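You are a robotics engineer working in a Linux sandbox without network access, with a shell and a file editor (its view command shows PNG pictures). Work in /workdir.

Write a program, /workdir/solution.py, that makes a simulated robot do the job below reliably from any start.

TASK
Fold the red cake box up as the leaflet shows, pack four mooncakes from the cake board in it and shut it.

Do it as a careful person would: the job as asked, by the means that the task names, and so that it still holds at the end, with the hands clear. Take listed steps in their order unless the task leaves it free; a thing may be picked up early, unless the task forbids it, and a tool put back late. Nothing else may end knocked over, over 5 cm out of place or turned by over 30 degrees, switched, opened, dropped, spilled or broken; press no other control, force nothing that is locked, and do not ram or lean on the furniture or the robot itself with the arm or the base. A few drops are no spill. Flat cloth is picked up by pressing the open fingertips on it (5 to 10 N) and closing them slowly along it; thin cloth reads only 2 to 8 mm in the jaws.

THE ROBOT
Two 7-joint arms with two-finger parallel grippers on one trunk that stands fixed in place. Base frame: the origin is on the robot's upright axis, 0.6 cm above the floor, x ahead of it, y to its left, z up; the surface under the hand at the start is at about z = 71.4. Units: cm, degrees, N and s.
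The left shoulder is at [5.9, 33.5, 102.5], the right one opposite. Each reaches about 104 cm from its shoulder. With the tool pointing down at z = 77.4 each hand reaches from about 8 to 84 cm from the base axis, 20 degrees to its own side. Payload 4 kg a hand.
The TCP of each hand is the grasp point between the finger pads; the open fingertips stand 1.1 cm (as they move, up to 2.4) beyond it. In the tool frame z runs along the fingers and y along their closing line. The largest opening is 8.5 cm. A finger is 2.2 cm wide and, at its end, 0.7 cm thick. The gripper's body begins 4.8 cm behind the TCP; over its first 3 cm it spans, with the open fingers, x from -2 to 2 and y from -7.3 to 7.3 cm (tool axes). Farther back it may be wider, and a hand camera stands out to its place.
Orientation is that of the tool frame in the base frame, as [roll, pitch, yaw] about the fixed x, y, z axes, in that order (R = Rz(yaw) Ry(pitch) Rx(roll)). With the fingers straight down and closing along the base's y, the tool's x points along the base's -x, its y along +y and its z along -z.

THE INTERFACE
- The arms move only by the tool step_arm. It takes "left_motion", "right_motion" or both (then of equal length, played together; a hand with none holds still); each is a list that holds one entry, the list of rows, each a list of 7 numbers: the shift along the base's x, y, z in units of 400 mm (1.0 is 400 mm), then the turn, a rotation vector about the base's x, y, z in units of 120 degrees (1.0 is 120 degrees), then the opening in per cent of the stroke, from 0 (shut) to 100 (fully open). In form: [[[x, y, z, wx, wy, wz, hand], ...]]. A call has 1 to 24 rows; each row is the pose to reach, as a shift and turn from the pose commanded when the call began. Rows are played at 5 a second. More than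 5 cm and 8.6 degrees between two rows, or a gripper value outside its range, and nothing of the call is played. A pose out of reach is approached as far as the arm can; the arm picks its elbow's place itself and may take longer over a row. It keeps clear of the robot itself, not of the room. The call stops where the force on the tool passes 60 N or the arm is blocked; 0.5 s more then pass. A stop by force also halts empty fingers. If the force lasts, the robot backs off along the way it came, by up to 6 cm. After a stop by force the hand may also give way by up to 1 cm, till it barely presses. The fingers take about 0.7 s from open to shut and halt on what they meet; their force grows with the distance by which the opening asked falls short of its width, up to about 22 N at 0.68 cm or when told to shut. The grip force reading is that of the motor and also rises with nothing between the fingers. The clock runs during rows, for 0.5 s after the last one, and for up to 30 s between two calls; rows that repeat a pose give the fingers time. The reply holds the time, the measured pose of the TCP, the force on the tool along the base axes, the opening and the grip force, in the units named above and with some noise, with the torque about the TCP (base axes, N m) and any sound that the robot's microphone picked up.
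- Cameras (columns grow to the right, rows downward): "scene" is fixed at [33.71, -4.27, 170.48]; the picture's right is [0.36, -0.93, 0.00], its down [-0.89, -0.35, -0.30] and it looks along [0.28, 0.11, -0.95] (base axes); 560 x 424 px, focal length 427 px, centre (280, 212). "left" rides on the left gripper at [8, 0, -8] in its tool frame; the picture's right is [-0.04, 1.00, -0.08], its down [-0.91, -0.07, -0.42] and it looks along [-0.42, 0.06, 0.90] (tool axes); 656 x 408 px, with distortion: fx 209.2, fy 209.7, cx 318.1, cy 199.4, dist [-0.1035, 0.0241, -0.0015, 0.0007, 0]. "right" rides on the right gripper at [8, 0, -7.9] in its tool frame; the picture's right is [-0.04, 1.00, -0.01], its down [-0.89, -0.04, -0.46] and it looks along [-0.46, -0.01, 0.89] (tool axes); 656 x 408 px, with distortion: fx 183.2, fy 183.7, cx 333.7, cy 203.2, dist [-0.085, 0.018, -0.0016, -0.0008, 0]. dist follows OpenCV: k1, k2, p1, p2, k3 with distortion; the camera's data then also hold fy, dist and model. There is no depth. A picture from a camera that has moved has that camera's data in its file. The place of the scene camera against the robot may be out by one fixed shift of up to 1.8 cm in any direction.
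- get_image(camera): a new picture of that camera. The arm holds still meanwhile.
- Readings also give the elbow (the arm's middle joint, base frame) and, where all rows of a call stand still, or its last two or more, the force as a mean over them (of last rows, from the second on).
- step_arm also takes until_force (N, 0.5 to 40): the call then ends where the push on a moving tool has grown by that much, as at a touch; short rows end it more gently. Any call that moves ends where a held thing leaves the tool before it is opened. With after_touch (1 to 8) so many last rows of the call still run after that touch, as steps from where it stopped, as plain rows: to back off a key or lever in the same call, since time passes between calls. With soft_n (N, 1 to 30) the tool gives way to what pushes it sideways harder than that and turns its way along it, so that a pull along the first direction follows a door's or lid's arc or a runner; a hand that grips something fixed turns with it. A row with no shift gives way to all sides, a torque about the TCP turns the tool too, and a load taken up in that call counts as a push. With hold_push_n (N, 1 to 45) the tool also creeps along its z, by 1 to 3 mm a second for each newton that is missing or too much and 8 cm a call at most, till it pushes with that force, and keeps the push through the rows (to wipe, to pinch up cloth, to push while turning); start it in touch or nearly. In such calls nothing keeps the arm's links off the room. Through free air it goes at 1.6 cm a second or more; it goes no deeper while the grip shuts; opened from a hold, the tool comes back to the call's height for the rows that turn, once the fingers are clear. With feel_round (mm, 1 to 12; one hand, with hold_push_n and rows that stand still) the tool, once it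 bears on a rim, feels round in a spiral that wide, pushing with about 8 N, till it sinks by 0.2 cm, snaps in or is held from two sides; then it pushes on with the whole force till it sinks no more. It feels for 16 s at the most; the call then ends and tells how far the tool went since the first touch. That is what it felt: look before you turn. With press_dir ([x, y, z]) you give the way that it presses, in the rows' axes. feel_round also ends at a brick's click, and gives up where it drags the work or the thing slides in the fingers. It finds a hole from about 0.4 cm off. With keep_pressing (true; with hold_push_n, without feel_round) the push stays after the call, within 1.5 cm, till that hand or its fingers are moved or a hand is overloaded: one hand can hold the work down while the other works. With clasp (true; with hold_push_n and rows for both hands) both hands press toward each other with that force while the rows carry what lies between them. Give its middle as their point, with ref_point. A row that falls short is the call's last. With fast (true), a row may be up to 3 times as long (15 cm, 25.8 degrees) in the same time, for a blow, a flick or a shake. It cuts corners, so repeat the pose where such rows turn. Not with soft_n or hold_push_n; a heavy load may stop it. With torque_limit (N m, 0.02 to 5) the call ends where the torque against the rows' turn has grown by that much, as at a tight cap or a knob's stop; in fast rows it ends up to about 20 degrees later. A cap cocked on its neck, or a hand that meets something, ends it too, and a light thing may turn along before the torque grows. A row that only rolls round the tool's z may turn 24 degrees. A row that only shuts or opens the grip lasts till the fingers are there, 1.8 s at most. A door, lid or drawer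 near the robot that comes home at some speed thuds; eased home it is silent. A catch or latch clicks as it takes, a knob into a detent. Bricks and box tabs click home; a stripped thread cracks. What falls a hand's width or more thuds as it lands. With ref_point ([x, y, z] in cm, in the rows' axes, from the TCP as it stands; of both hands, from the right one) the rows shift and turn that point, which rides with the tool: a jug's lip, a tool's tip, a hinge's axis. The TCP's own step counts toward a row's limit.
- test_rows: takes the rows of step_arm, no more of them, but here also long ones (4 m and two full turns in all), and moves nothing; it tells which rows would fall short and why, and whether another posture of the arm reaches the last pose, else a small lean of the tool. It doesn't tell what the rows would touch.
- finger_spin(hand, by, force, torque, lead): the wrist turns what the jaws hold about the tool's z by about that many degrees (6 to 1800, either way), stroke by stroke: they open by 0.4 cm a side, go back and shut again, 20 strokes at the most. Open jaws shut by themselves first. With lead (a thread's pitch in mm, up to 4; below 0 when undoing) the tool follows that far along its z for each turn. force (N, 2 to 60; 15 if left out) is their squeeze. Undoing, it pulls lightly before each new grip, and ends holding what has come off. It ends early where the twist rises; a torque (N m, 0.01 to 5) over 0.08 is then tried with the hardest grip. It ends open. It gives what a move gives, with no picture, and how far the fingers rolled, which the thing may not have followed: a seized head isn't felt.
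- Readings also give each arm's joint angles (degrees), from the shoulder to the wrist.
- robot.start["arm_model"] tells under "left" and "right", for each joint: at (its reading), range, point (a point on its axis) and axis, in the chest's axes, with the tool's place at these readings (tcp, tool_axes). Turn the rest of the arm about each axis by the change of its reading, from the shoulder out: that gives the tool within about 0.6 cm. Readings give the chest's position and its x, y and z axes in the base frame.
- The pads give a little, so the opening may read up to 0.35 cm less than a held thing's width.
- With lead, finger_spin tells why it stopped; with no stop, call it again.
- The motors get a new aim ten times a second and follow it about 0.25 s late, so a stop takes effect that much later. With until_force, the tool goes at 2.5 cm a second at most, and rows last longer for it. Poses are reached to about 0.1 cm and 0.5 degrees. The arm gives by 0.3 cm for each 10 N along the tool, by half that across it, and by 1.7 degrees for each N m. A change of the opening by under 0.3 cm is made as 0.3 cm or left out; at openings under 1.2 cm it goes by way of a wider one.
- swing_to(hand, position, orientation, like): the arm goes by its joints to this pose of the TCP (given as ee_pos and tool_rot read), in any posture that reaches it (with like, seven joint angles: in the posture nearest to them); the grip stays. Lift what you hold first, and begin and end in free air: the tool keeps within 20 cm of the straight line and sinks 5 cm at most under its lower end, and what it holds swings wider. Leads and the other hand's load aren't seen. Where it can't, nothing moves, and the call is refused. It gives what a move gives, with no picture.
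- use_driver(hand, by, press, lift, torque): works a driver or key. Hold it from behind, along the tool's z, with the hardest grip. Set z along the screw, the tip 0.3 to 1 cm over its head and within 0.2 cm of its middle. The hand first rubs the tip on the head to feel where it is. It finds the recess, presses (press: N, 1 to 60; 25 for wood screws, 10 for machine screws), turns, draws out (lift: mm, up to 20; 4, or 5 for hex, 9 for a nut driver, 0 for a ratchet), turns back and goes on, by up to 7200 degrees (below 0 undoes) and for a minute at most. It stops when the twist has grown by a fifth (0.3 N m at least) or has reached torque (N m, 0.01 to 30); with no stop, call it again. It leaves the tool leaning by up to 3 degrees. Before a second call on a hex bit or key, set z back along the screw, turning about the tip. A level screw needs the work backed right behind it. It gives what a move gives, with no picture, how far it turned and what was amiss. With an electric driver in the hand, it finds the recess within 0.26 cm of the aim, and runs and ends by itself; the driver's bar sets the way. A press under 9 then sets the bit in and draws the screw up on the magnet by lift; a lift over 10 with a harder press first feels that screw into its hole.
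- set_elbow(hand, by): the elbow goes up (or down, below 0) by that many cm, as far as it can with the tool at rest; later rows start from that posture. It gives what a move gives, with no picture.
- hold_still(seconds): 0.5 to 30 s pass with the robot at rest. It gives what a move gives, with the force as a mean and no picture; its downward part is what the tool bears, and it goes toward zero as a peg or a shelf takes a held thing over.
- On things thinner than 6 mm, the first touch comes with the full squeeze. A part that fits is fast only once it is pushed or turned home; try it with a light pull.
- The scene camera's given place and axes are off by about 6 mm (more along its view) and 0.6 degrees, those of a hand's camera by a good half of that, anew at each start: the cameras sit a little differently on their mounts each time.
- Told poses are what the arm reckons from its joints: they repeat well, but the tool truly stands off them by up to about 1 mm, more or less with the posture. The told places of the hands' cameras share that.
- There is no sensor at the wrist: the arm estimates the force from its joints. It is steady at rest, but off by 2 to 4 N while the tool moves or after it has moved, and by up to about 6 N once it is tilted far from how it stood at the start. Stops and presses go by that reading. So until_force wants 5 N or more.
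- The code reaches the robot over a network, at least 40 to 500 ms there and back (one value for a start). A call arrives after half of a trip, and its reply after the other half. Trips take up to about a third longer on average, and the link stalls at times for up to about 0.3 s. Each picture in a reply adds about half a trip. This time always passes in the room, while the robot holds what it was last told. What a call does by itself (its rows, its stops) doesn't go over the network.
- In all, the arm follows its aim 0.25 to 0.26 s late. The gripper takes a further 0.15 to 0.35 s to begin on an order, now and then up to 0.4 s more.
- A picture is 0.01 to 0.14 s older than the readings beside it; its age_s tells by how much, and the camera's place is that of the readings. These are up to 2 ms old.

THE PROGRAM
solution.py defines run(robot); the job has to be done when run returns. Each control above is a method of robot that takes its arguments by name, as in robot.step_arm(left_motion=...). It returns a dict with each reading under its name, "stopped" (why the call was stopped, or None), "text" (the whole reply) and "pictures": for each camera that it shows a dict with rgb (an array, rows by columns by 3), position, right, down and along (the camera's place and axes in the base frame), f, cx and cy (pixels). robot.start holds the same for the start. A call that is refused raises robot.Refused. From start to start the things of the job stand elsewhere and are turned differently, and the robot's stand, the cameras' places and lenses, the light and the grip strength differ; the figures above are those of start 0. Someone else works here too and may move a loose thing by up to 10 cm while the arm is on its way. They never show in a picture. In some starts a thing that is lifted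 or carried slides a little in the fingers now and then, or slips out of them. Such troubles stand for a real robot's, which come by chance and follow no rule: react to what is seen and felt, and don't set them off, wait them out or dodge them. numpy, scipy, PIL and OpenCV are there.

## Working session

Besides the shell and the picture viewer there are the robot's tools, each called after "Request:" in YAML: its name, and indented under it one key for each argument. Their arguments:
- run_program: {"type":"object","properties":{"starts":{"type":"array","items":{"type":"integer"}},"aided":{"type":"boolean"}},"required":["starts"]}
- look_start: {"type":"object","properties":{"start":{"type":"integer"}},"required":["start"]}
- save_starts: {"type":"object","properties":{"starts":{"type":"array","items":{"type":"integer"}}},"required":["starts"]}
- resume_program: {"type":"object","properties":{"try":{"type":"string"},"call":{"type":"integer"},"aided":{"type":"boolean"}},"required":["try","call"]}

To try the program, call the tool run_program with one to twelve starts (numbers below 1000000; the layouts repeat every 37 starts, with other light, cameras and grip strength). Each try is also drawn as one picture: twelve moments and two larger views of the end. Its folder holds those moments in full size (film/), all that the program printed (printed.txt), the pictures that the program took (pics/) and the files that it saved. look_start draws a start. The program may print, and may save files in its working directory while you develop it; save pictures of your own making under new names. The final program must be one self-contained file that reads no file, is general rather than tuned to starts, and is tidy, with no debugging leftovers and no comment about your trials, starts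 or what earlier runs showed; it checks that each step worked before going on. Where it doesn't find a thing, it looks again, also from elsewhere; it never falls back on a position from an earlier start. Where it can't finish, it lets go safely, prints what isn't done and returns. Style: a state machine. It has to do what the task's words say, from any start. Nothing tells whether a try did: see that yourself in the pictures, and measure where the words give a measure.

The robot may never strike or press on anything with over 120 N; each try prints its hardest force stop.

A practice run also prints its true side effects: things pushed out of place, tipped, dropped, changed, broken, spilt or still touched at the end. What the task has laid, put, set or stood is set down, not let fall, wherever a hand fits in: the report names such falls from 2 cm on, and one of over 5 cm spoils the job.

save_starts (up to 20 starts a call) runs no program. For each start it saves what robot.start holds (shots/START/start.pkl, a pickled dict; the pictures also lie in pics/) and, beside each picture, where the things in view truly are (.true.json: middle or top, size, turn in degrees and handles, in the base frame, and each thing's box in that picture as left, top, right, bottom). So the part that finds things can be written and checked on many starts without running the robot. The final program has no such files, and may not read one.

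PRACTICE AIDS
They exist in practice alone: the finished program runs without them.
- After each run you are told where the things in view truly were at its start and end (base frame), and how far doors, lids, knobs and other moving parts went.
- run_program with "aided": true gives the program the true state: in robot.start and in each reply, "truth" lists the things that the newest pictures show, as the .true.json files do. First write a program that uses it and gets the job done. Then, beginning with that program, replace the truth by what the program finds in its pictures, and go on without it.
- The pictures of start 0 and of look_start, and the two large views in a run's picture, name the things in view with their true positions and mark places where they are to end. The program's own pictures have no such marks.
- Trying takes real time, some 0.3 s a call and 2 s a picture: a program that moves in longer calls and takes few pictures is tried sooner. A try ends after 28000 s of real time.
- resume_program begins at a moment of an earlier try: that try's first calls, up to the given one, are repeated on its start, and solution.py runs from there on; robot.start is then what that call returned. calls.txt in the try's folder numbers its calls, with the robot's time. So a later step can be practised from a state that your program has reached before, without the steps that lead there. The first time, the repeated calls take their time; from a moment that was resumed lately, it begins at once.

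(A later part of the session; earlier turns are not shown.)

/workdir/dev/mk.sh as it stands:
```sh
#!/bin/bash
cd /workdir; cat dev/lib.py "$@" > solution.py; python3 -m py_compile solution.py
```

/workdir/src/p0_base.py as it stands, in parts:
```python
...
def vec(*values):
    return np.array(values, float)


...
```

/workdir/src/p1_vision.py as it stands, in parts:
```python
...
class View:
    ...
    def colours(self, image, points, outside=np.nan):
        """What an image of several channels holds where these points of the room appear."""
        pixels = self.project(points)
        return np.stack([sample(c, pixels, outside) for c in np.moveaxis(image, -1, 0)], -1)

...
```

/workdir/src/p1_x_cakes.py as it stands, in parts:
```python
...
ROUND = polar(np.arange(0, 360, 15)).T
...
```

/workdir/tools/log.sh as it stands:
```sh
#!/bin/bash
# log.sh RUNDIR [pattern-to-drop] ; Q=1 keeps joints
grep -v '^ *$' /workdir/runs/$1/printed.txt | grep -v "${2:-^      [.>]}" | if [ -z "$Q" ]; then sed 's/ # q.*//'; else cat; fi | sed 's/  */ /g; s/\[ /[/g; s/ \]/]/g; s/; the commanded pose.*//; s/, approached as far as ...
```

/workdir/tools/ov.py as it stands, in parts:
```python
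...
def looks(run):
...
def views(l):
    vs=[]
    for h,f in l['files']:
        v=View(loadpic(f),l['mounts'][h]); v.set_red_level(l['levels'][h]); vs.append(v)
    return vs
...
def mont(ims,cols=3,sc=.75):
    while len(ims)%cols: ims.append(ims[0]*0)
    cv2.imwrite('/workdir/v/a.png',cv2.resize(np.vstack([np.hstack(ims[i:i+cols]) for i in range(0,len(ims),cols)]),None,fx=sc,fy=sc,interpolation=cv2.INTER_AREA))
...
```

Request:
resume_program:
  try: "052_start8"
  call: 203
  aided: true

```text
start 8: the program ran to its end; ended at 1030 s after 284 calls; force stops 0; side effects: none; picture: runs/053_start8/film.png
truly, at the start (base frame, cm): red cake box middle [60.1, 16.4, 71.2], turned 52.0 degrees; mooncake middle [57.5, -14.3, 73.4], turned -166.0 degrees; red cake box inside top [60.0, 16.5, 71.3], turned 52.0 degrees; mooncake middle [65.0, -9.2, 73.4], turned -103.0 degrees; mooncake middle [62.5, -22.0, 73.4], turned -177.0 degrees; mooncake middle [70.4, -16.8, 73.4], turned -155.0 degrees; red cake box left back ear middle [46.0, 15.0, 71.2], turned to 0.0 degrees (shut 90.0, open 0.0); red cake box back wall middle [52.0, 22.8, 71.2], turned to -0.0 degrees (shut 90.0, open 0.0); red cake box left side middle [54.1, 8.7, 71.2], turned to 0.0 degrees (shut 90.0, open 0.0); red cake box left lid wing middle [38.6, 22.0, 71.2], turned to 0.0 degrees (shut 90.0, open 0.0); red cake box lid middle [44.2, 28.8, 71.2], turned to 0.0 degrees (shut 90.0, open 0.0); red cake box right back ear middle [58.1, 30.4, 71.2], turned to 0.0 degrees (shut 90.0, open 0.0); red cake box right side middle [66.2, 24.1, 71.2], turned to 0.0 degrees (shut 90.0, open 0.0); red cake box front wall middle [68.3, 10.0, 71.2], turned to -0.0 degrees (shut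 90.0, open 0.0); red cake box left front ear middle [62.4, 2.2, 71.2], turned to -0.0 degrees (shut 90.0, open 0.0); cake board middle [63.9, -16.0, 71.6], turned 18.0 degrees
truly, at the end (base frame, cm): red cake box middle [50.2, 7.0, 71.2], turned -85.0 degrees; red cake box inside top [50.4, 7.0, 71.3], turned -85.0 degrees; red cake box left side middle [49.6, 14.6, 73.3], turned to 90.1 degrees (shut 90.0, open 0.0); red cake box left lid wing middle [50.1, 13.9, 73.9], turned to 100.1 degrees (shut 90.0, open 0.0); red cake box right lid wing middle [51.2, -0.1, 73.9], turned to 92.2 degrees (shut 90.0, open 0.0); red cake box right side middle [50.8, -0.7, 73.3], turned to 89.0 degrees (shut 90.0, open 0.0); red cake box right front ear middle [42.8, 1.4, 73.4], turned to 89.6 degrees (shut 90.0, open 0.0); cake board middle [63.9, -16.0, 71.6], turned 18.0 degrees; red cake box lid middle [50.9, 7.1, 75.5], turned to 92.7 degrees (shut 90.0, open 0.0); red cake box wall top middle [42.4, 6.4, 75.6], turned to 75.8 degrees (shut 90.0, open 0.0); red cake box lid flap middle [43.2, 6.4, 73.8], turned to 86.8 degrees (shut 90.0, open 0.0); red cake box inner wall middle [42.8, 6.4, 73.5], turned to 103.0 degrees (shut 90.0, open 0.0); red cake box front wall middle [42.1, 6.3, 73.3], turned to 89.5 degrees (shut 90.0, open 0.0); red cake box back wall middle [58.4, 7.7, 73.3], turned to 87.1 degrees (shut 90.0, open 0.0)
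truly, parts that move: red cake box left back ear turns from 90 (shut) to 0 (open) degrees: 0 at the start, 0 to 91.2 on the way, 89.4 at the end; red cake box back wall turns from 90 (shut) to 0 (open) degrees: -0 at the start, -0.3 to 90.6 on the way, 87.1 at the end; red cake box left side turns from 90 (shut) to 0 (open) degrees: 0 at the start, 0 to 90.8 on the way, 90.1 at the end; red cake box left lid wing turns from 90 (shut) to 0 (open) degrees: 0 at the start, 0 to 172 on the way, 100.1 at the end; red cake box lid turns from 90 (shut) to 0 (open) degrees: 0 at the start, -0.9 to 92.7 on the way, 92.7 at the end; red cake box right back ear turns from 90 (shut) to 0 (open) degrees: 0 at the start, 0 to 91.8 on the way, 89.3 at the end; red cake box right side turns from 90 (shut) to 0 (open) degrees: 0 at the start, 0 to 89 on the way, 89 at the end; red cake box front wall turns from 90 (shut) to 0 (open) degrees: -0 at the start, -0 to 90.7 on the way, 89.5 at the end
```

```bash
cd /workdir; tools/log.sh 053_start8 zzz | sed -n '/=== 12/,/=== 13/p' | tail -38 | head -32;  tools/log.sh 053_start8 | sed -n '/=== 13/,$p'
```

```text
 .[209] l [-0. 2. 0.3] give [-0.06 0.02 1.82] gap 0.0 36.8
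 > [-0. -0.2 0.4] 
 [211] look r [57.5 11.9 -101.8] err [0.02 0.21] -0.3 ag [0.94] 
 .[212] r [2.5 -16. 10.8] give [-0. -0.09 0.01] gap 2.99 0.1
 .[213] r [2.6 -16. 5.6] give [0.08 -0.12 0.01] gap 2.99 0.1
 > [-0. -0.2 0.2] 
 .[215] r [2.5 -7.1 5.1] give [-0.04 -0.13 0.29] gap 3.04 0.2
 > [-0. -0.2 0.2] fr=91 in=76 ri=12
 .[217] r [2.5 -7.1 4.4] give [-0.03 -0.09 0.47] gap 3.13 0.9
 > [-0. -0.2 -0.1] in=95
 .[219] r [2.4 -7.1 3.7] give [-0.05 -0.04 0.37] gap 2.72 1.2
 > [0. -0.1 0.1] in=111 ri=10
 .[221] r [2.4 -7.3 3.2] give [-0.06 0.02 0.37] gap 2.28 1.6
 > [0. -0.1 0.2] in=128
 .[223] r [2.4 -7.4 3.] give [-0.04 0.15 0.5] gap 2.04 8.6
 > [0. -0.1 0.2] in=130 RFE=90 ri=16
 .[225] r [2.4 -7.6 2.9] give [-0.05 0.12 0.78] gap 1.63 11.6
 > [0. -0.1 0.2] in=129 ri=28
 .[227] r [2.4 -7.8 2.7] give [-0.06 0.04 0.88] gap 1.21 16.6
 > [0. -0.1 -0.] in=125 RS=88 ri=46
 .[229] l [-0.1 2. 0.9] give [-0.07 0.03 0.04] gap 0.0 36.9
 > [0. -0.1 -0.] in=123 ri=50
 .[231] l [-0. 1.9 12.] give [-0.05 -0.03 0.03] gap 0.0 36.5
 .[232] l [-4. -7.7 5.9] give [0.02 -0.03 -0.07] gap 0.0 36.9
 > [0. -0.1 -0.] in=121 ri=55
 [234] !! heard: click, click | stopped in row 7 (right hand): the held thing left the tool
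 .[235] l [-4.1 -7.5 5.] give [-0.07 0.22 0.96] gap 0.0 37.3
 > [-0. -0.1 0.2] in=102 ri=78
 .[237] r [2.6 -7.9 2.1] give [0.07 -0.08 -0.02] gap 2.99 0.1
 > [-0. -0.1 0.2] 
 .[239] r [14.6 -7.9 14.3] give [0.07 -0.05 0.01] gap 2.99 0.2
 .[240] l [-4. -7.7 6.4] give [-0.02 0.01 -0.04] gap 0.0 37.2
=== 13 make room for the lid (after call 246)
 [249] look l [57.3 11.7 -102.3] err [0.25 -0.07] -0.6 ag [0.98] ri=87/78 
 [259] look lr [49.9 16.9 -89.4] err [0.13 0.02] -0.9 ag [0.97 0.92] ri=87/78 
=== 14 raise the lid (after call 259)
 [262] look l [49.8 16.8 -89.2] err [0.24 -0.15] -0.6 ag [0.93] ri=87/78 
 [265] look l [49.6 16.8 -89.8] err [0.19 -0.1] -0.7 ag [0.92] ri=87/78 in=93/103 
 [279] look lr [49.7 17. -90.6] err [0.1 0.01] -1.0 ag [0.89 0.9 0.89 0.9] ri=87/76 in=93/103 ba=36/nan 
=== 15 fold the left wing in (after call 279)
 [282] look r [49.7 17.1 -90.7] err [0. 0.05] -1.0 ag [0.87 0.87] 
 [294] look lr [49.6 16.9 -90.5] err [0.11 0.02] -1.6 ag [0.91 0.86 0.91 0.86] ri=87/76 in=93/103 ba=28/nan LW=87/101 
=== 16 fold the right wing in (after call 294)
 [297] look l [49.5 16.7 -89.3] err [0.23 -0.18] -0.4 ag [0.88 0.88] 
 [309] look lr [49.5 17. -90.9] err [0.09 0.04] -0.9 ag [0.91 0.87 0.91 0.87] ri=87/76 in=93/103 ba=27/nan LW=88/101 RW=85/94 
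=== 17 fold the flap (after call 309)
 [312] look l [49.4 16.9 -90.2] err [0.21 -0.11] -0.2 ag [0.89 0.89] ri=87/76 in=93/103 
 [315] look l [49.4 16.9 -90.2] err [0.19 -0.11] -0.2 ag [0.86 0.86] ri=87/76 in=93/103 
 [331] look lr [49.3 16.5 -90.2] err [0.11 0.02] -1.3 ag [0.93 0.89] ri=87/76 in=93/103 ba=34/nan fl=80/nan LW=90/101 
=== 18 bring the box to the cakes (after call 331)
 [334] look l [49.1 16.4 -89.3] err [0.25 -0.18] -0.4 ag [0.89 0.89] ri=87/76 in=93/103 LW=90/101 
 [344] look lr [50. 6.9 -87.1] err [0.08 -0.07] -0.9 ag [0.95 0.84 0.95 0.84] ri=87/76 LW=91/101 
=== 19 pack the cakes (after call 344)
 [346] look l [50. 6.9 -87.3] err [0.16 -0.11] -1.1 ag [0.93] ri=87/76 in=93/103 
 [348] cakes 2/4 [-0.1 -0.1 -0.] dD-0.8 [0. -0. -0.] dD-1.0 IN
 [350] cakes 2/4 [0. -0.1 -0.] dD-0.8 [0.2 -0.2 -0.] dD-1.0 IN
 [352] cakes 4/4 [-0.1 0. -0.] dD-0.7 [-0. 0.1 -0.] dD-0.6 [-0.2 0. -0.] dD-0.8 [-0.2 -0.1 -0.] dD-0.8 IN
 [363] look l [50. 6.9 -87.2] err [0.17 -0.12] -1.0 ag [0.92] ri=87/76 in=93/103 
=== 19 pack the cakes (after call 367)
 [369] look l [49.9 6.8 -87.1] err [0.19 -0.2] -0.9 ag [0.9 0.9] ri=87/76 in=93/103 LW=91/101 
 [371] cakes 1/4 [0.1 -0. -0.] dD-1.1 IN [-3.3 3.5 1.5]
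 [373] cakes 2/4 [0. -0.2 -0.] dD-0.9 [0.3 -0. -0.] dD-0.5 IN [-3.3 3.5 1.5]
 [375] cakes 3/4 [-0.2 -0. -0.] dD-0.7 [-0.1 0.1 -0.] dD-0.6 [-0.1 -0.1 -0.] dD-0.7 IN [-3.3 3.5 1.5]
 [383] !! stopped in row 4 (right hand): the held thing left the tool
 [388] look l [49.9 6.8 -86.9] err [0.19 -0.17] -0.8 ag [0.92] ri=87/76 in=93/103 
=== 19 pack the cakes (after call 392)
 [394] look l [49.9 6.8 -86.8] err [0.19 -0.19] -0.7 ag [0.91] ri=87/76 in=93/103 
 [396] cakes 1/4 [-0.1 -0.1 -0.] dD-0.3 IN [-3.3 3.5 1.5] [3.1 3.6 1.5]
 [398] cakes 2/4 [0.3 -0.1 -0.] dD-0.5 [0.1 0.3 -0.] dD-1.2 IN [-3.3 3.5 1.5] [3.1 3.6 1.5]
 [400] cakes 4/4 [0.3 0. -0.] dD-0.5 [-0.1 -0.1 -0.] dD-0.5 [0. -0.1 -0.] dD-0.7 [0.1 0.1 -0.] dD-0.8 IN [-3.3 3.5 1.5] [3.1 3.6 1.5]
 [402] cakes 2/4 [0.1 0.2 -0.] dD-0.5 [-0.2 -0.1 -0.] dD-0.6 IN [-3.3 3.5 1.5] [3.1 3.6 1.5]
 [414] look l [49.9 6.8 -86.9] err [0.19 -0.19] -0.7 ag [0.92] ri=87/76 in=93/103 
=== 19 pack the cakes (after call 418)
 [420] look l [50. 6.9 -87.3] err [0.13 -0.14] -1.1 ag [0.91] ri=87/76 in=93/103 
 [422] cakes 1/4 [-0.1 -0.1 -0.] dD-0.3 IN [-3.2 3.4 1.5] [3.2 3.6 1.5] [-3. -3.1 1.5]
 [424] cakes 3/4 [0.3 0. -0.] dD-0.7 [0.1 -0.1 -0.] dD-0.4 [0.1 0.3 -0.] dD-1.2 IN [-3.2 3.4 1.5] [3.2 3.6 1.5] [-3. -3.1 1.5]
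 [426] cakes 3/4 [-0.1 -0.1 -0.] dD-0.6 [0.3 -0. -0.] dD-0.5 [0.1 0.3 -0.] dD-1.0 IN [-3.2 3.4 1.5] [3.2 3.6 1.5] [-3. -3.1 1.5]
 [428] cakes 1/4 [-0.1 0. -0.] dD-0.6 IN [-3.2 3.4 1.5] [3.2 3.6 1.5] [-3. -3.1 1.5]
 [438] look l [49.9 6.8 -87.] err [0.18 -0.17] -0.8 ag [0.92] ri=87/76 in=93/103 
=== 19 pack the cakes (after call 442)
 [444] look l [49.9 6.9 -87.] err [0.17 -0.16] -0.9 ag [0.91] ri=87/76 in=93/103 
 [446] cakes 2/4 [-0.1 -0.1 -0.] dD-0.3 [0.1 0. -0.] dD-0.2 IN [-3.3 3.4 1.5] [3.1 3.6 1.5] [-3.1 -3.1 1.5] [3.2 -3. 1.5]
=== 20 shut the lid (after call 446)
 [449] look l [49.9 6.8 -86.3] err [0.22 -0.18] -0.1 ag [0.9] ri=87/76 in=93/103 
 [454] look l [50. 6.8 -86.3] err [0.22 -0.11] -0.2 ag [0.91] ri=87/76 in=93/103 
 [477] !! stopped in row 3 (left hand): the held thing left the tool
 [487] look lr [50.2 6.9 -86.4] err [0.13 -0.05] -0.9 ag [1. 0.94] ba=84/nan li=95/93 fl=90/nan LW=91/100 
The box is folded, packed and shut.
=== end after call 487
```

View /workdir/runs/053_start8/film.png

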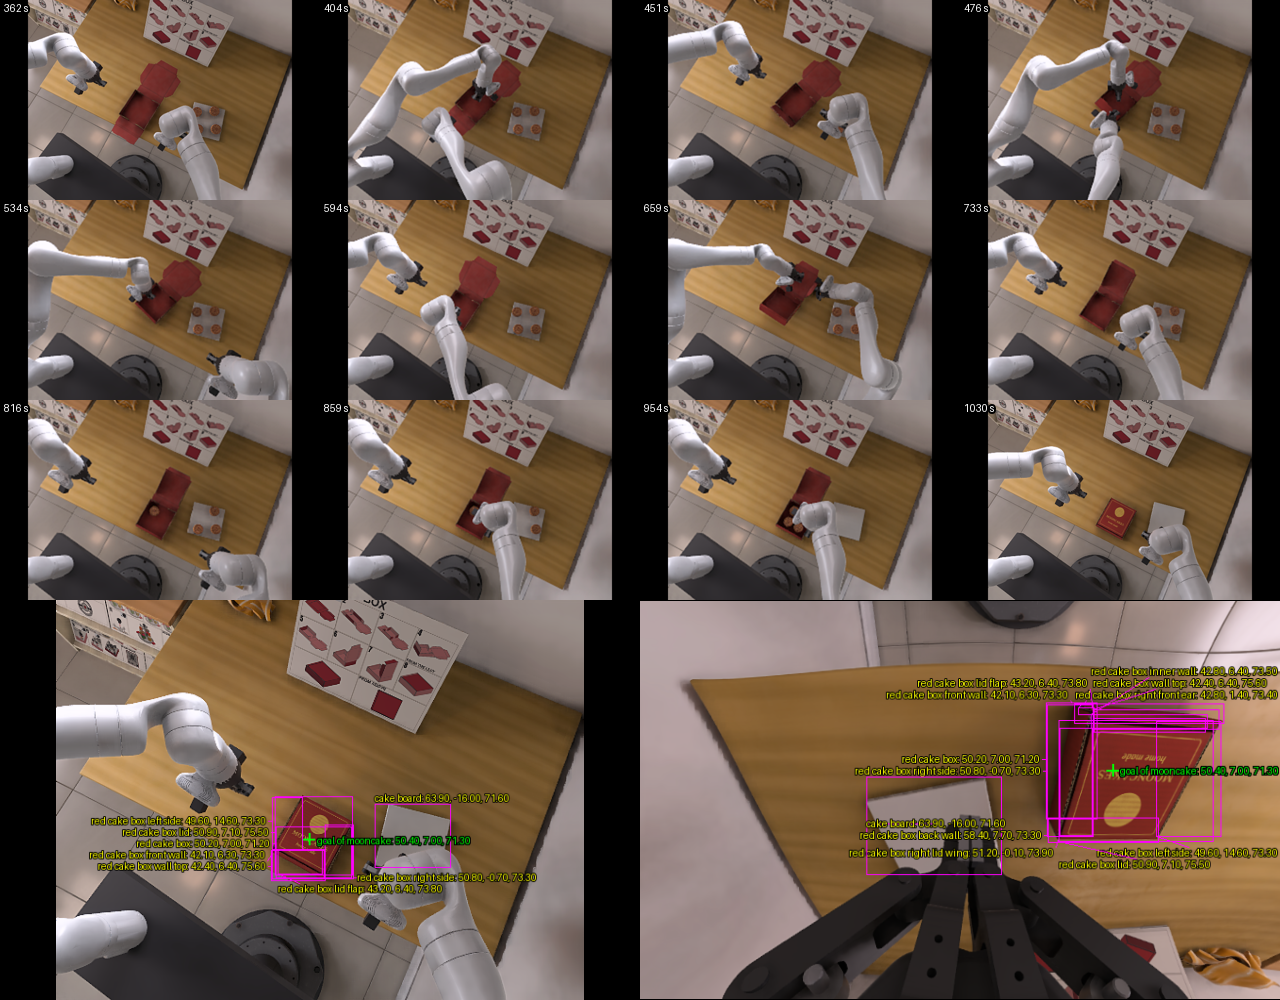

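```bash
cd /workdir && cat > /tmp/t.py <<'E'
import sys; sys.argv=['x']; src=open('/workdir/tools/ov.py').read().split("if __name__")[0]; exec(src)
L=[l for l in looks('053_start8') if 'cakes' in l]; ims=[]
for l in L:
    if l['n'] in (348,352,422,446):
        v=views(l)[0]; ims.append(np.clip(v.rgb[:,:,::-1]*1.3,0,255).astype(np.uint8)[:300,130:560])
        for q in l['cakes']:
            c=vec(*q['centre']); R=np.c_[ROUND,np.zeros(24)]
            print(l['n'],'own',np.median(v.colours(v.chroma,c+1.5*R+Z),0),'ring',np.median(v.colours(v.chroma,c+3.4*R+Z),0),'sample',l['sample'][1], 'dark',np.mean(v.colours(v.dark[...,None]*1.,c+3*R)).round(2))
mont(ims,2,1)
E
python3 /tmp/t.py
```

```text
348 own [ 0.38 -0.35] ring [0.06 0.  ] sample [ 0.4  -0.34] dark 0.2
348 own [ 0.4  -0.35] ring [ 0.09 -0.04] sample [ 0.4  -0.34] dark 0.0
348 own [0.02 0.06] ring [0.03 0.04] sample [ 0.4  -0.34] dark 0.42
348 own [ 0.4  -0.35] ring [ 0.25 -0.46] sample [ 0.4  -0.34] dark 0.0
352 own [ 0.4  -0.35] ring [ 0.23 -0.32] sample [ 0.4  -0.34] dark 0.0
352 own [ 0.4  -0.33] ring [ 0.08 -0.02] sample [ 0.4  -0.34] dark 0.0
352 own [ 0.4  -0.35] ring [ 0.14 -0.2 ] sample [ 0.4  -0.34] dark 0.17
352 own [ 0.39 -0.33] ring [ 0.09 -0.04] sample [ 0.4  -0.34] dark 0.0
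422 own [ 0.41 -0.33] ring [nan nan] sample [ 0.4  -0.34] dark nan
422 own [ 0.4  -0.33] ring [ 0.86 -0.22] sample [ 0.4  -0.34] dark 0.47
422 own [nan nan] ring [nan nan] sample [ 0.4  -0.34] dark nan
422 own [0.01 0.06] ring [0.04 0.06] sample [ 0.4  -0.34] dark 0.44
446 own [ 0.42 -0.31] ring [nan nan] sample [ 0.4  -0.34] dark nan
446 own [ 0.39 -0.33] ring [ 0.85 -0.25] sample [ 0.4  -0.34] dark 0.69
446 own [nan nan] ring [nan nan] sample [ 0.4  -0.34] dark nan
446 own [ 0.41 -0.36] ring [ 0.9  -0.22] sample [ 0.4  -0.34] dark 0.85
```

View /workdir/v/a.png

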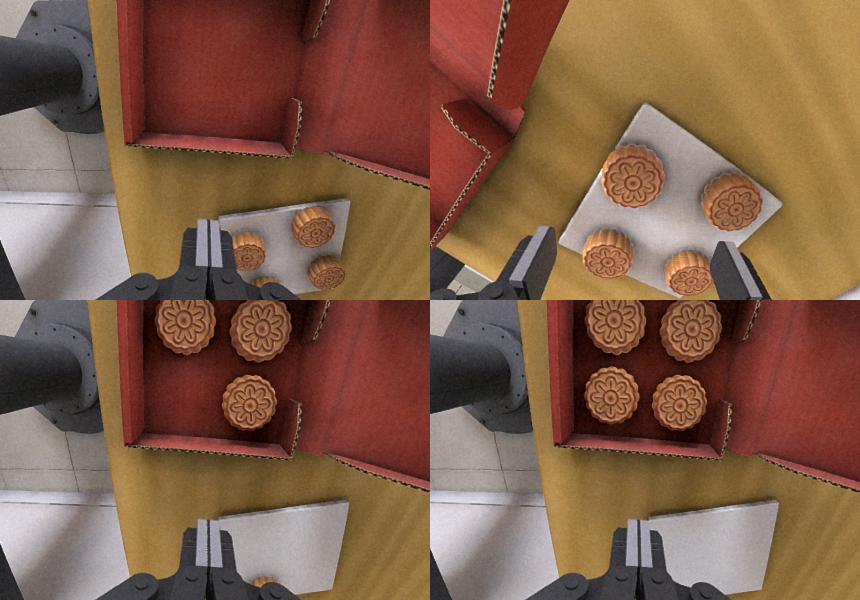

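```bash
cd /workdir && wc -l src/*.py && cat mk.sh && cat src/p7_pack.py src/p1_x_cakes.py
```

```text
  164 src/p0_base.py
  191 src/p1_vision.py
   57 src/p1_x_cakes.py
  114 src/p2_table.py
  184 src/p3_arms.py
  401 src/p5_job.py
  151 src/p6_lid.py
  121 src/p7_pack.py
   51 src/p8_run.py
   99 src/p9_dev.py
 1533 total
#!/bin/bash
# mk.sh            -> final program ; mk.sh FROM TO [STATE] [TRIES] -> with dev hooks
cd /workdir
if [ -z "$1" ]; then cat src/p[0-8]_*.py > solution.py; else cat src/p[0-9]_*.py > solution.py; echo "FROM, TO, STATE = $1, $2, '$3'" >> solution.py; echo "PEEK = [$4]" >> solution.py; fi
python3 -m py_compile solution.py
class Packing(Workplace):
    """The state that packs the cakes, one at a time, with the right hand."""

    SLOTS = vec((-3.2, 3.5), (3.2, 3.5), (-3.2, -2.95), (3.2, -2.95))
    WALLS = along_outline([(-7.5, -7.3), (7.5, -7.3), (7.5, 7.7), (-7.5, 7.7)], 0.5)[0]
    CAKE_LOOKOUTS = ((46, -22), (64, -16), (40, -10), (66, 2), (54, -32))
    GENTLE_GRIP = 2.2
    sample_cake = None
    rounds = 0

    def in_box(self, point):
        return np.all(abs((point - self.box.origin) @ self.box.axes[:, :2]) < SIDE_X)

    def see_cakes(self):
        """The cakes that the right hand's camera shows, wherever they stand."""
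        view, table_z = self.view(RIGHT), self.box['z']
        height = table_z + BOARD + CAKE_HEIGHT / 2
        self.sample_cake = self.sample_cake or next(iter(spot_cakes(view, height)), None)
        if not self.sample_cake:
            return []
        board, cakes = np.median(self.sample_cake.surroundings, 0), []
        for patch in spot_cakes(view, height, self.sample_cake.colour):
            on_board = np.mean(np.linalg.norm(patch.surroundings - board, axis=1) < 0.15) > 0.1
            base = CARD if self.in_box(patch.place) else BOARD * on_board
            cakes.append(measure_cake(view, vec(*patch.place[:2], table_z + base)))
        return cakes

    def search_cakes(self):
        for x, y in self.CAKE_LOOKOUTS:
            self.arms.travel(RIGHT, self.arms.reaching(RIGHT, vec(x, y, self.box['z'] + 22), upright(-X)))
            cakes = [cake for cake in self.see_cakes() if not self.in_box(cake.foot)]
            if cakes:
                return cakes
        raise Setback('there is no further cake in sight')

    def look_into_box(self):
        """The free slots, the cakes in the box, and those of them that are off the slots."""
        self.park(LEFT)
        box = self.look(LEFT)
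        self.arms.travel(RIGHT, self.arms.reaching(RIGHT, box.point(9, 0, 15), upright(-box.ex)))
        cakes = [cake for cake in self.see_cakes() if self.in_box(cake.foot)]
        slots = placed(self.SLOTS, box.pose)[0]
        distances = np.array([np.linalg.norm(slots - cake.foot[:2], axis=1) for cake in cakes]).reshape(-1, 4)
        seated = distances < 1.3
        return self.SLOTS[~seated.any(0)], cakes, [c for c, s in zip(cakes, seated.any(1)) if not s]

    def plan_grip(self, cake, cakes):
        """The awkwardness and rotation of the best grip on a cake: pads level, fingers clear."""
        rims = [other.foot[:2] + CAKE_RADIUS * ROUND for other in cakes if other is not cake]
        obstacles = np.vstack([placed(self.WALLS, self.box.pose)[0], *rims])

        def rated(azimuth):
            rotation = self.arms.in_reach(RIGHT, cake.foot + 9 * Z, upright(heading(azimuth)))
            fingers = cake.foot + np.outer((-1, 1), rotation[:, 1]) * (CAKE_RADIUS + 1.2)
            room = np.linalg.norm(fingers[:, None, :2] - obstacles, axis=-1).min()
            return max(2.8 - room, 0) ** 2 + (6 * rotation[2, 1]) ** 2 + abs(azimuth - 45) / 300, rotation

        return min(map(rated, range(-45, 136, 10)), key=lambda option: option[0])

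    def around(self, foot, rotation, gap):
        """The pose that has the pads on either side of a cake which stands at foot."""
        return Pose(foot + CAKE_HEIGHT / 2 * Z + 0.5 * rotation[:, 2], rotation, gap)

    def take_cake(self, choice, cakes):
        """Close the fingers, little by little, on the one of choice that is the easiest to get at."""
        arms = self.arms
        cake = min(choice, key=lambda c: self.plan_grip(c, cakes)[0] + np.linalg.norm(c.foot - self.box.origin) / 40)
        for _ in range(TRIES):
            rotation, before = self.plan_grip(cake, cakes)[1], cake.foot
            arms.travel(RIGHT, self.around(before + 9 * Z, rotation, STROKE))
            cakes = self.see_cakes()
            require(cakes, 'the cake has gone')
            cake = min(cakes, key=lambda c: np.linalg.norm(c.foot - before))
            if np.linalg.norm(cake.foot - before) < 1.5:
                break
        else:
            raise Setback('the cake does not stay in its place')
        width = np.clip(2 * cake.radius + 0.4, 4.6, 5.5)
        arms.move(RIGHT, self.around(cake.foot - 5 * rotation[:, 2], rotation, width + 1.2), dwell=2)
        arms.travel(RIGHT, self.around(cake.foot, rotation, width + 1.2), step=0.8)
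        for gap in np.arange(width + 0.4, width - 1.2, -0.1):
            arms.move(RIGHT, *(self.around(cake.foot, rotation, g) for g in (gap + 0.5, gap)), dwell=2)
            if arms.reply['right_grip_force'] > self.GENTLE_GRIP:
                return cake
        raise Setback('there is no cake between the fingers')

    def carry_in(self, cake, slot):
        """Carry the cake low over the table, lift it over the wall and set it down in the slot."""
        arms = self.arms
        _, taken, gap = arms.aim[RIGHT]
        rotation = arms.in_reach(RIGHT, self.box.point(*slot, 4), upright(unit(self.box.ey - self.box.ex)))
        dip = CAKE_RADIUS * np.linalg.norm((rotation @ taken[2])[:2])

        def over(x, y, z, wider=0):
            return self.around(self.box.point(x, y, z), rotation, gap + wider)

        if self.in_box(cake.foot):
            arms.move(RIGHT, arms.aim[RIGHT].shifted(3.6 * Z), over(*slot, 4), step=1, carrying=True)
        else:
            lifted = self.around(vec(*cake.foot[:2], self.box['z'] + 4.8), taken, gap)
            arms.move(RIGHT, lifted, step=1, carrying=True)
            arms.move(RIGHT, over(13, slot[1], 4.8 + dip), step=2.5, carrying=True)
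            self.look(LEFT)
            arms.move(RIGHT, over(11, slot[1], 5.3 + dip), over(4, slot[1], 5.3 + dip), over(*slot, 4 + dip),
                      step=2, carrying=True)
        arms.move(RIGHT, over(*slot, CARD - 0.1), step=0.6, dwell=1)
        arms.move(RIGHT, over(*slot, CARD - 0.1, 0.8), dwell=3)
        arms.move(RIGHT, arms.aim[RIGHT].shifted(-8 * rotation[:, 2]), step=1.5)

    def pack_cakes(self):
        free, inside, astray = self.look_into_box()
        if not len(free):
            return None
        self.rounds += 1
        require(self.rounds <= 3 * len(self.SLOTS), 'the cakes do not get into their places')
        cakes = inside if astray else self.search_cakes()
        cake = self.take_cake(astray or cakes, cakes)
        self.carry_in(cake, free[0])
        return AGAIN


CAKE_RADIUS, CAKE_HEIGHT, BOARD = 2.5, 2.6, 1.2
ROUND = polar(np.arange(0, 360, 15)).T
Cake = collections.namedtuple('Cake', 'foot radius')
Patch = collections.namedtuple('Patch', 'place colour surroundings')


def spot_cakes(view, height, colour=None):
    """Find round patches of a cake's size at this height, the clearest first.

    With no colour given, a patch has to be golden brown against something pale.
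    """
    span = np.arange(-36, 36, 0.4)
    cells = lattice(span, span, [0])[:, :, 0] + view.aimed_at(height)
    chroma = view.colours(view.chroma, cells)

    def ring(radius):
        return np.array([np.roll(chroma, step, (0, 1)) for step in np.round(ROUND * radius / 0.4).astype(int)])

    def unlike(a, b):
        return np.clip(np.linalg.norm(a - b, axis=-1) / 0.2 - 0.5, 0, 1)

    inner, outer = ring(1.6), ring(3.7)
    own = np.median(inner, 0)
    score = unlike(outer, own).mean(0) - unlike(inner, own).mean(0) / 3
    score -= ndimage.uniform_filter(1 - abs(sample(view.score, view.project(cells), order=0)), 18) / 2
    if colour is None:
        redder, bluer = np.moveaxis(own - outer, -1, 0)
        pale = np.clip(np.minimum(redder, -2 * bluer - redder) / 0.2, 0, 1).mean(0)
        score -= np.maximum(0.8 - pale, 0) / 2
    else:
        score -= np.maximum(np.linalg.norm(own - colour, axis=-1) - 0.12, 0)
    score, found = np.nan_to_num(score), []
    while score.max() > 0.8:
        i, j = np.unravel_index(score.argmax(), score.shape)
        near = np.linalg.norm(cells - cells[i, j], axis=-1) < 4
        found.append(Patch(cells[near & (score > score[i, j] - 0.1)].mean(0), own[i, j], outer[:, i, j]))
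        score[near] = 0
    return found


def measure_cake(view, foot):
    """Fit an upright cylinder to the outline of the cake that stands at about this place."""
    radius, steps = CAKE_RADIUS, np.arange(-1.2, 1.21, 0.05)
    spokes = np.column_stack([polar(np.arange(0, 360, 5)).T, np.zeros(72)])
    terms = np.column_stack([spokes[:, :2], np.ones(72)])
    for _ in range(3):
        rim = foot + radius * spokes
        rim[:, 2] += CAKE_HEIGHT * (((rim - view.eye) * spokes).sum(1) > 0)
        chroma = view.colours(view.chroma, rim[:, None] + steps[:, None] * spokes[:, None], 0)
        slope = np.linalg.norm(ndimage.gaussian_filter(chroma, (1, 2, 0), order=(0, 1, 0)), axis=-1)
        offsets, weights = steps[(slope / (1 + steps ** 2)).argmax(1)], slope.max(1) / slope.max()
        shift = optimize.least_squares(lambda p: weights * (terms @ p - offsets), np.zeros(3),
                                       loss='soft_l1', f_scale=0.05).x
        foot, radius = foot + vec(*shift[:2], 0), radius + shift[2]
    return Cake(foot, radius)
```

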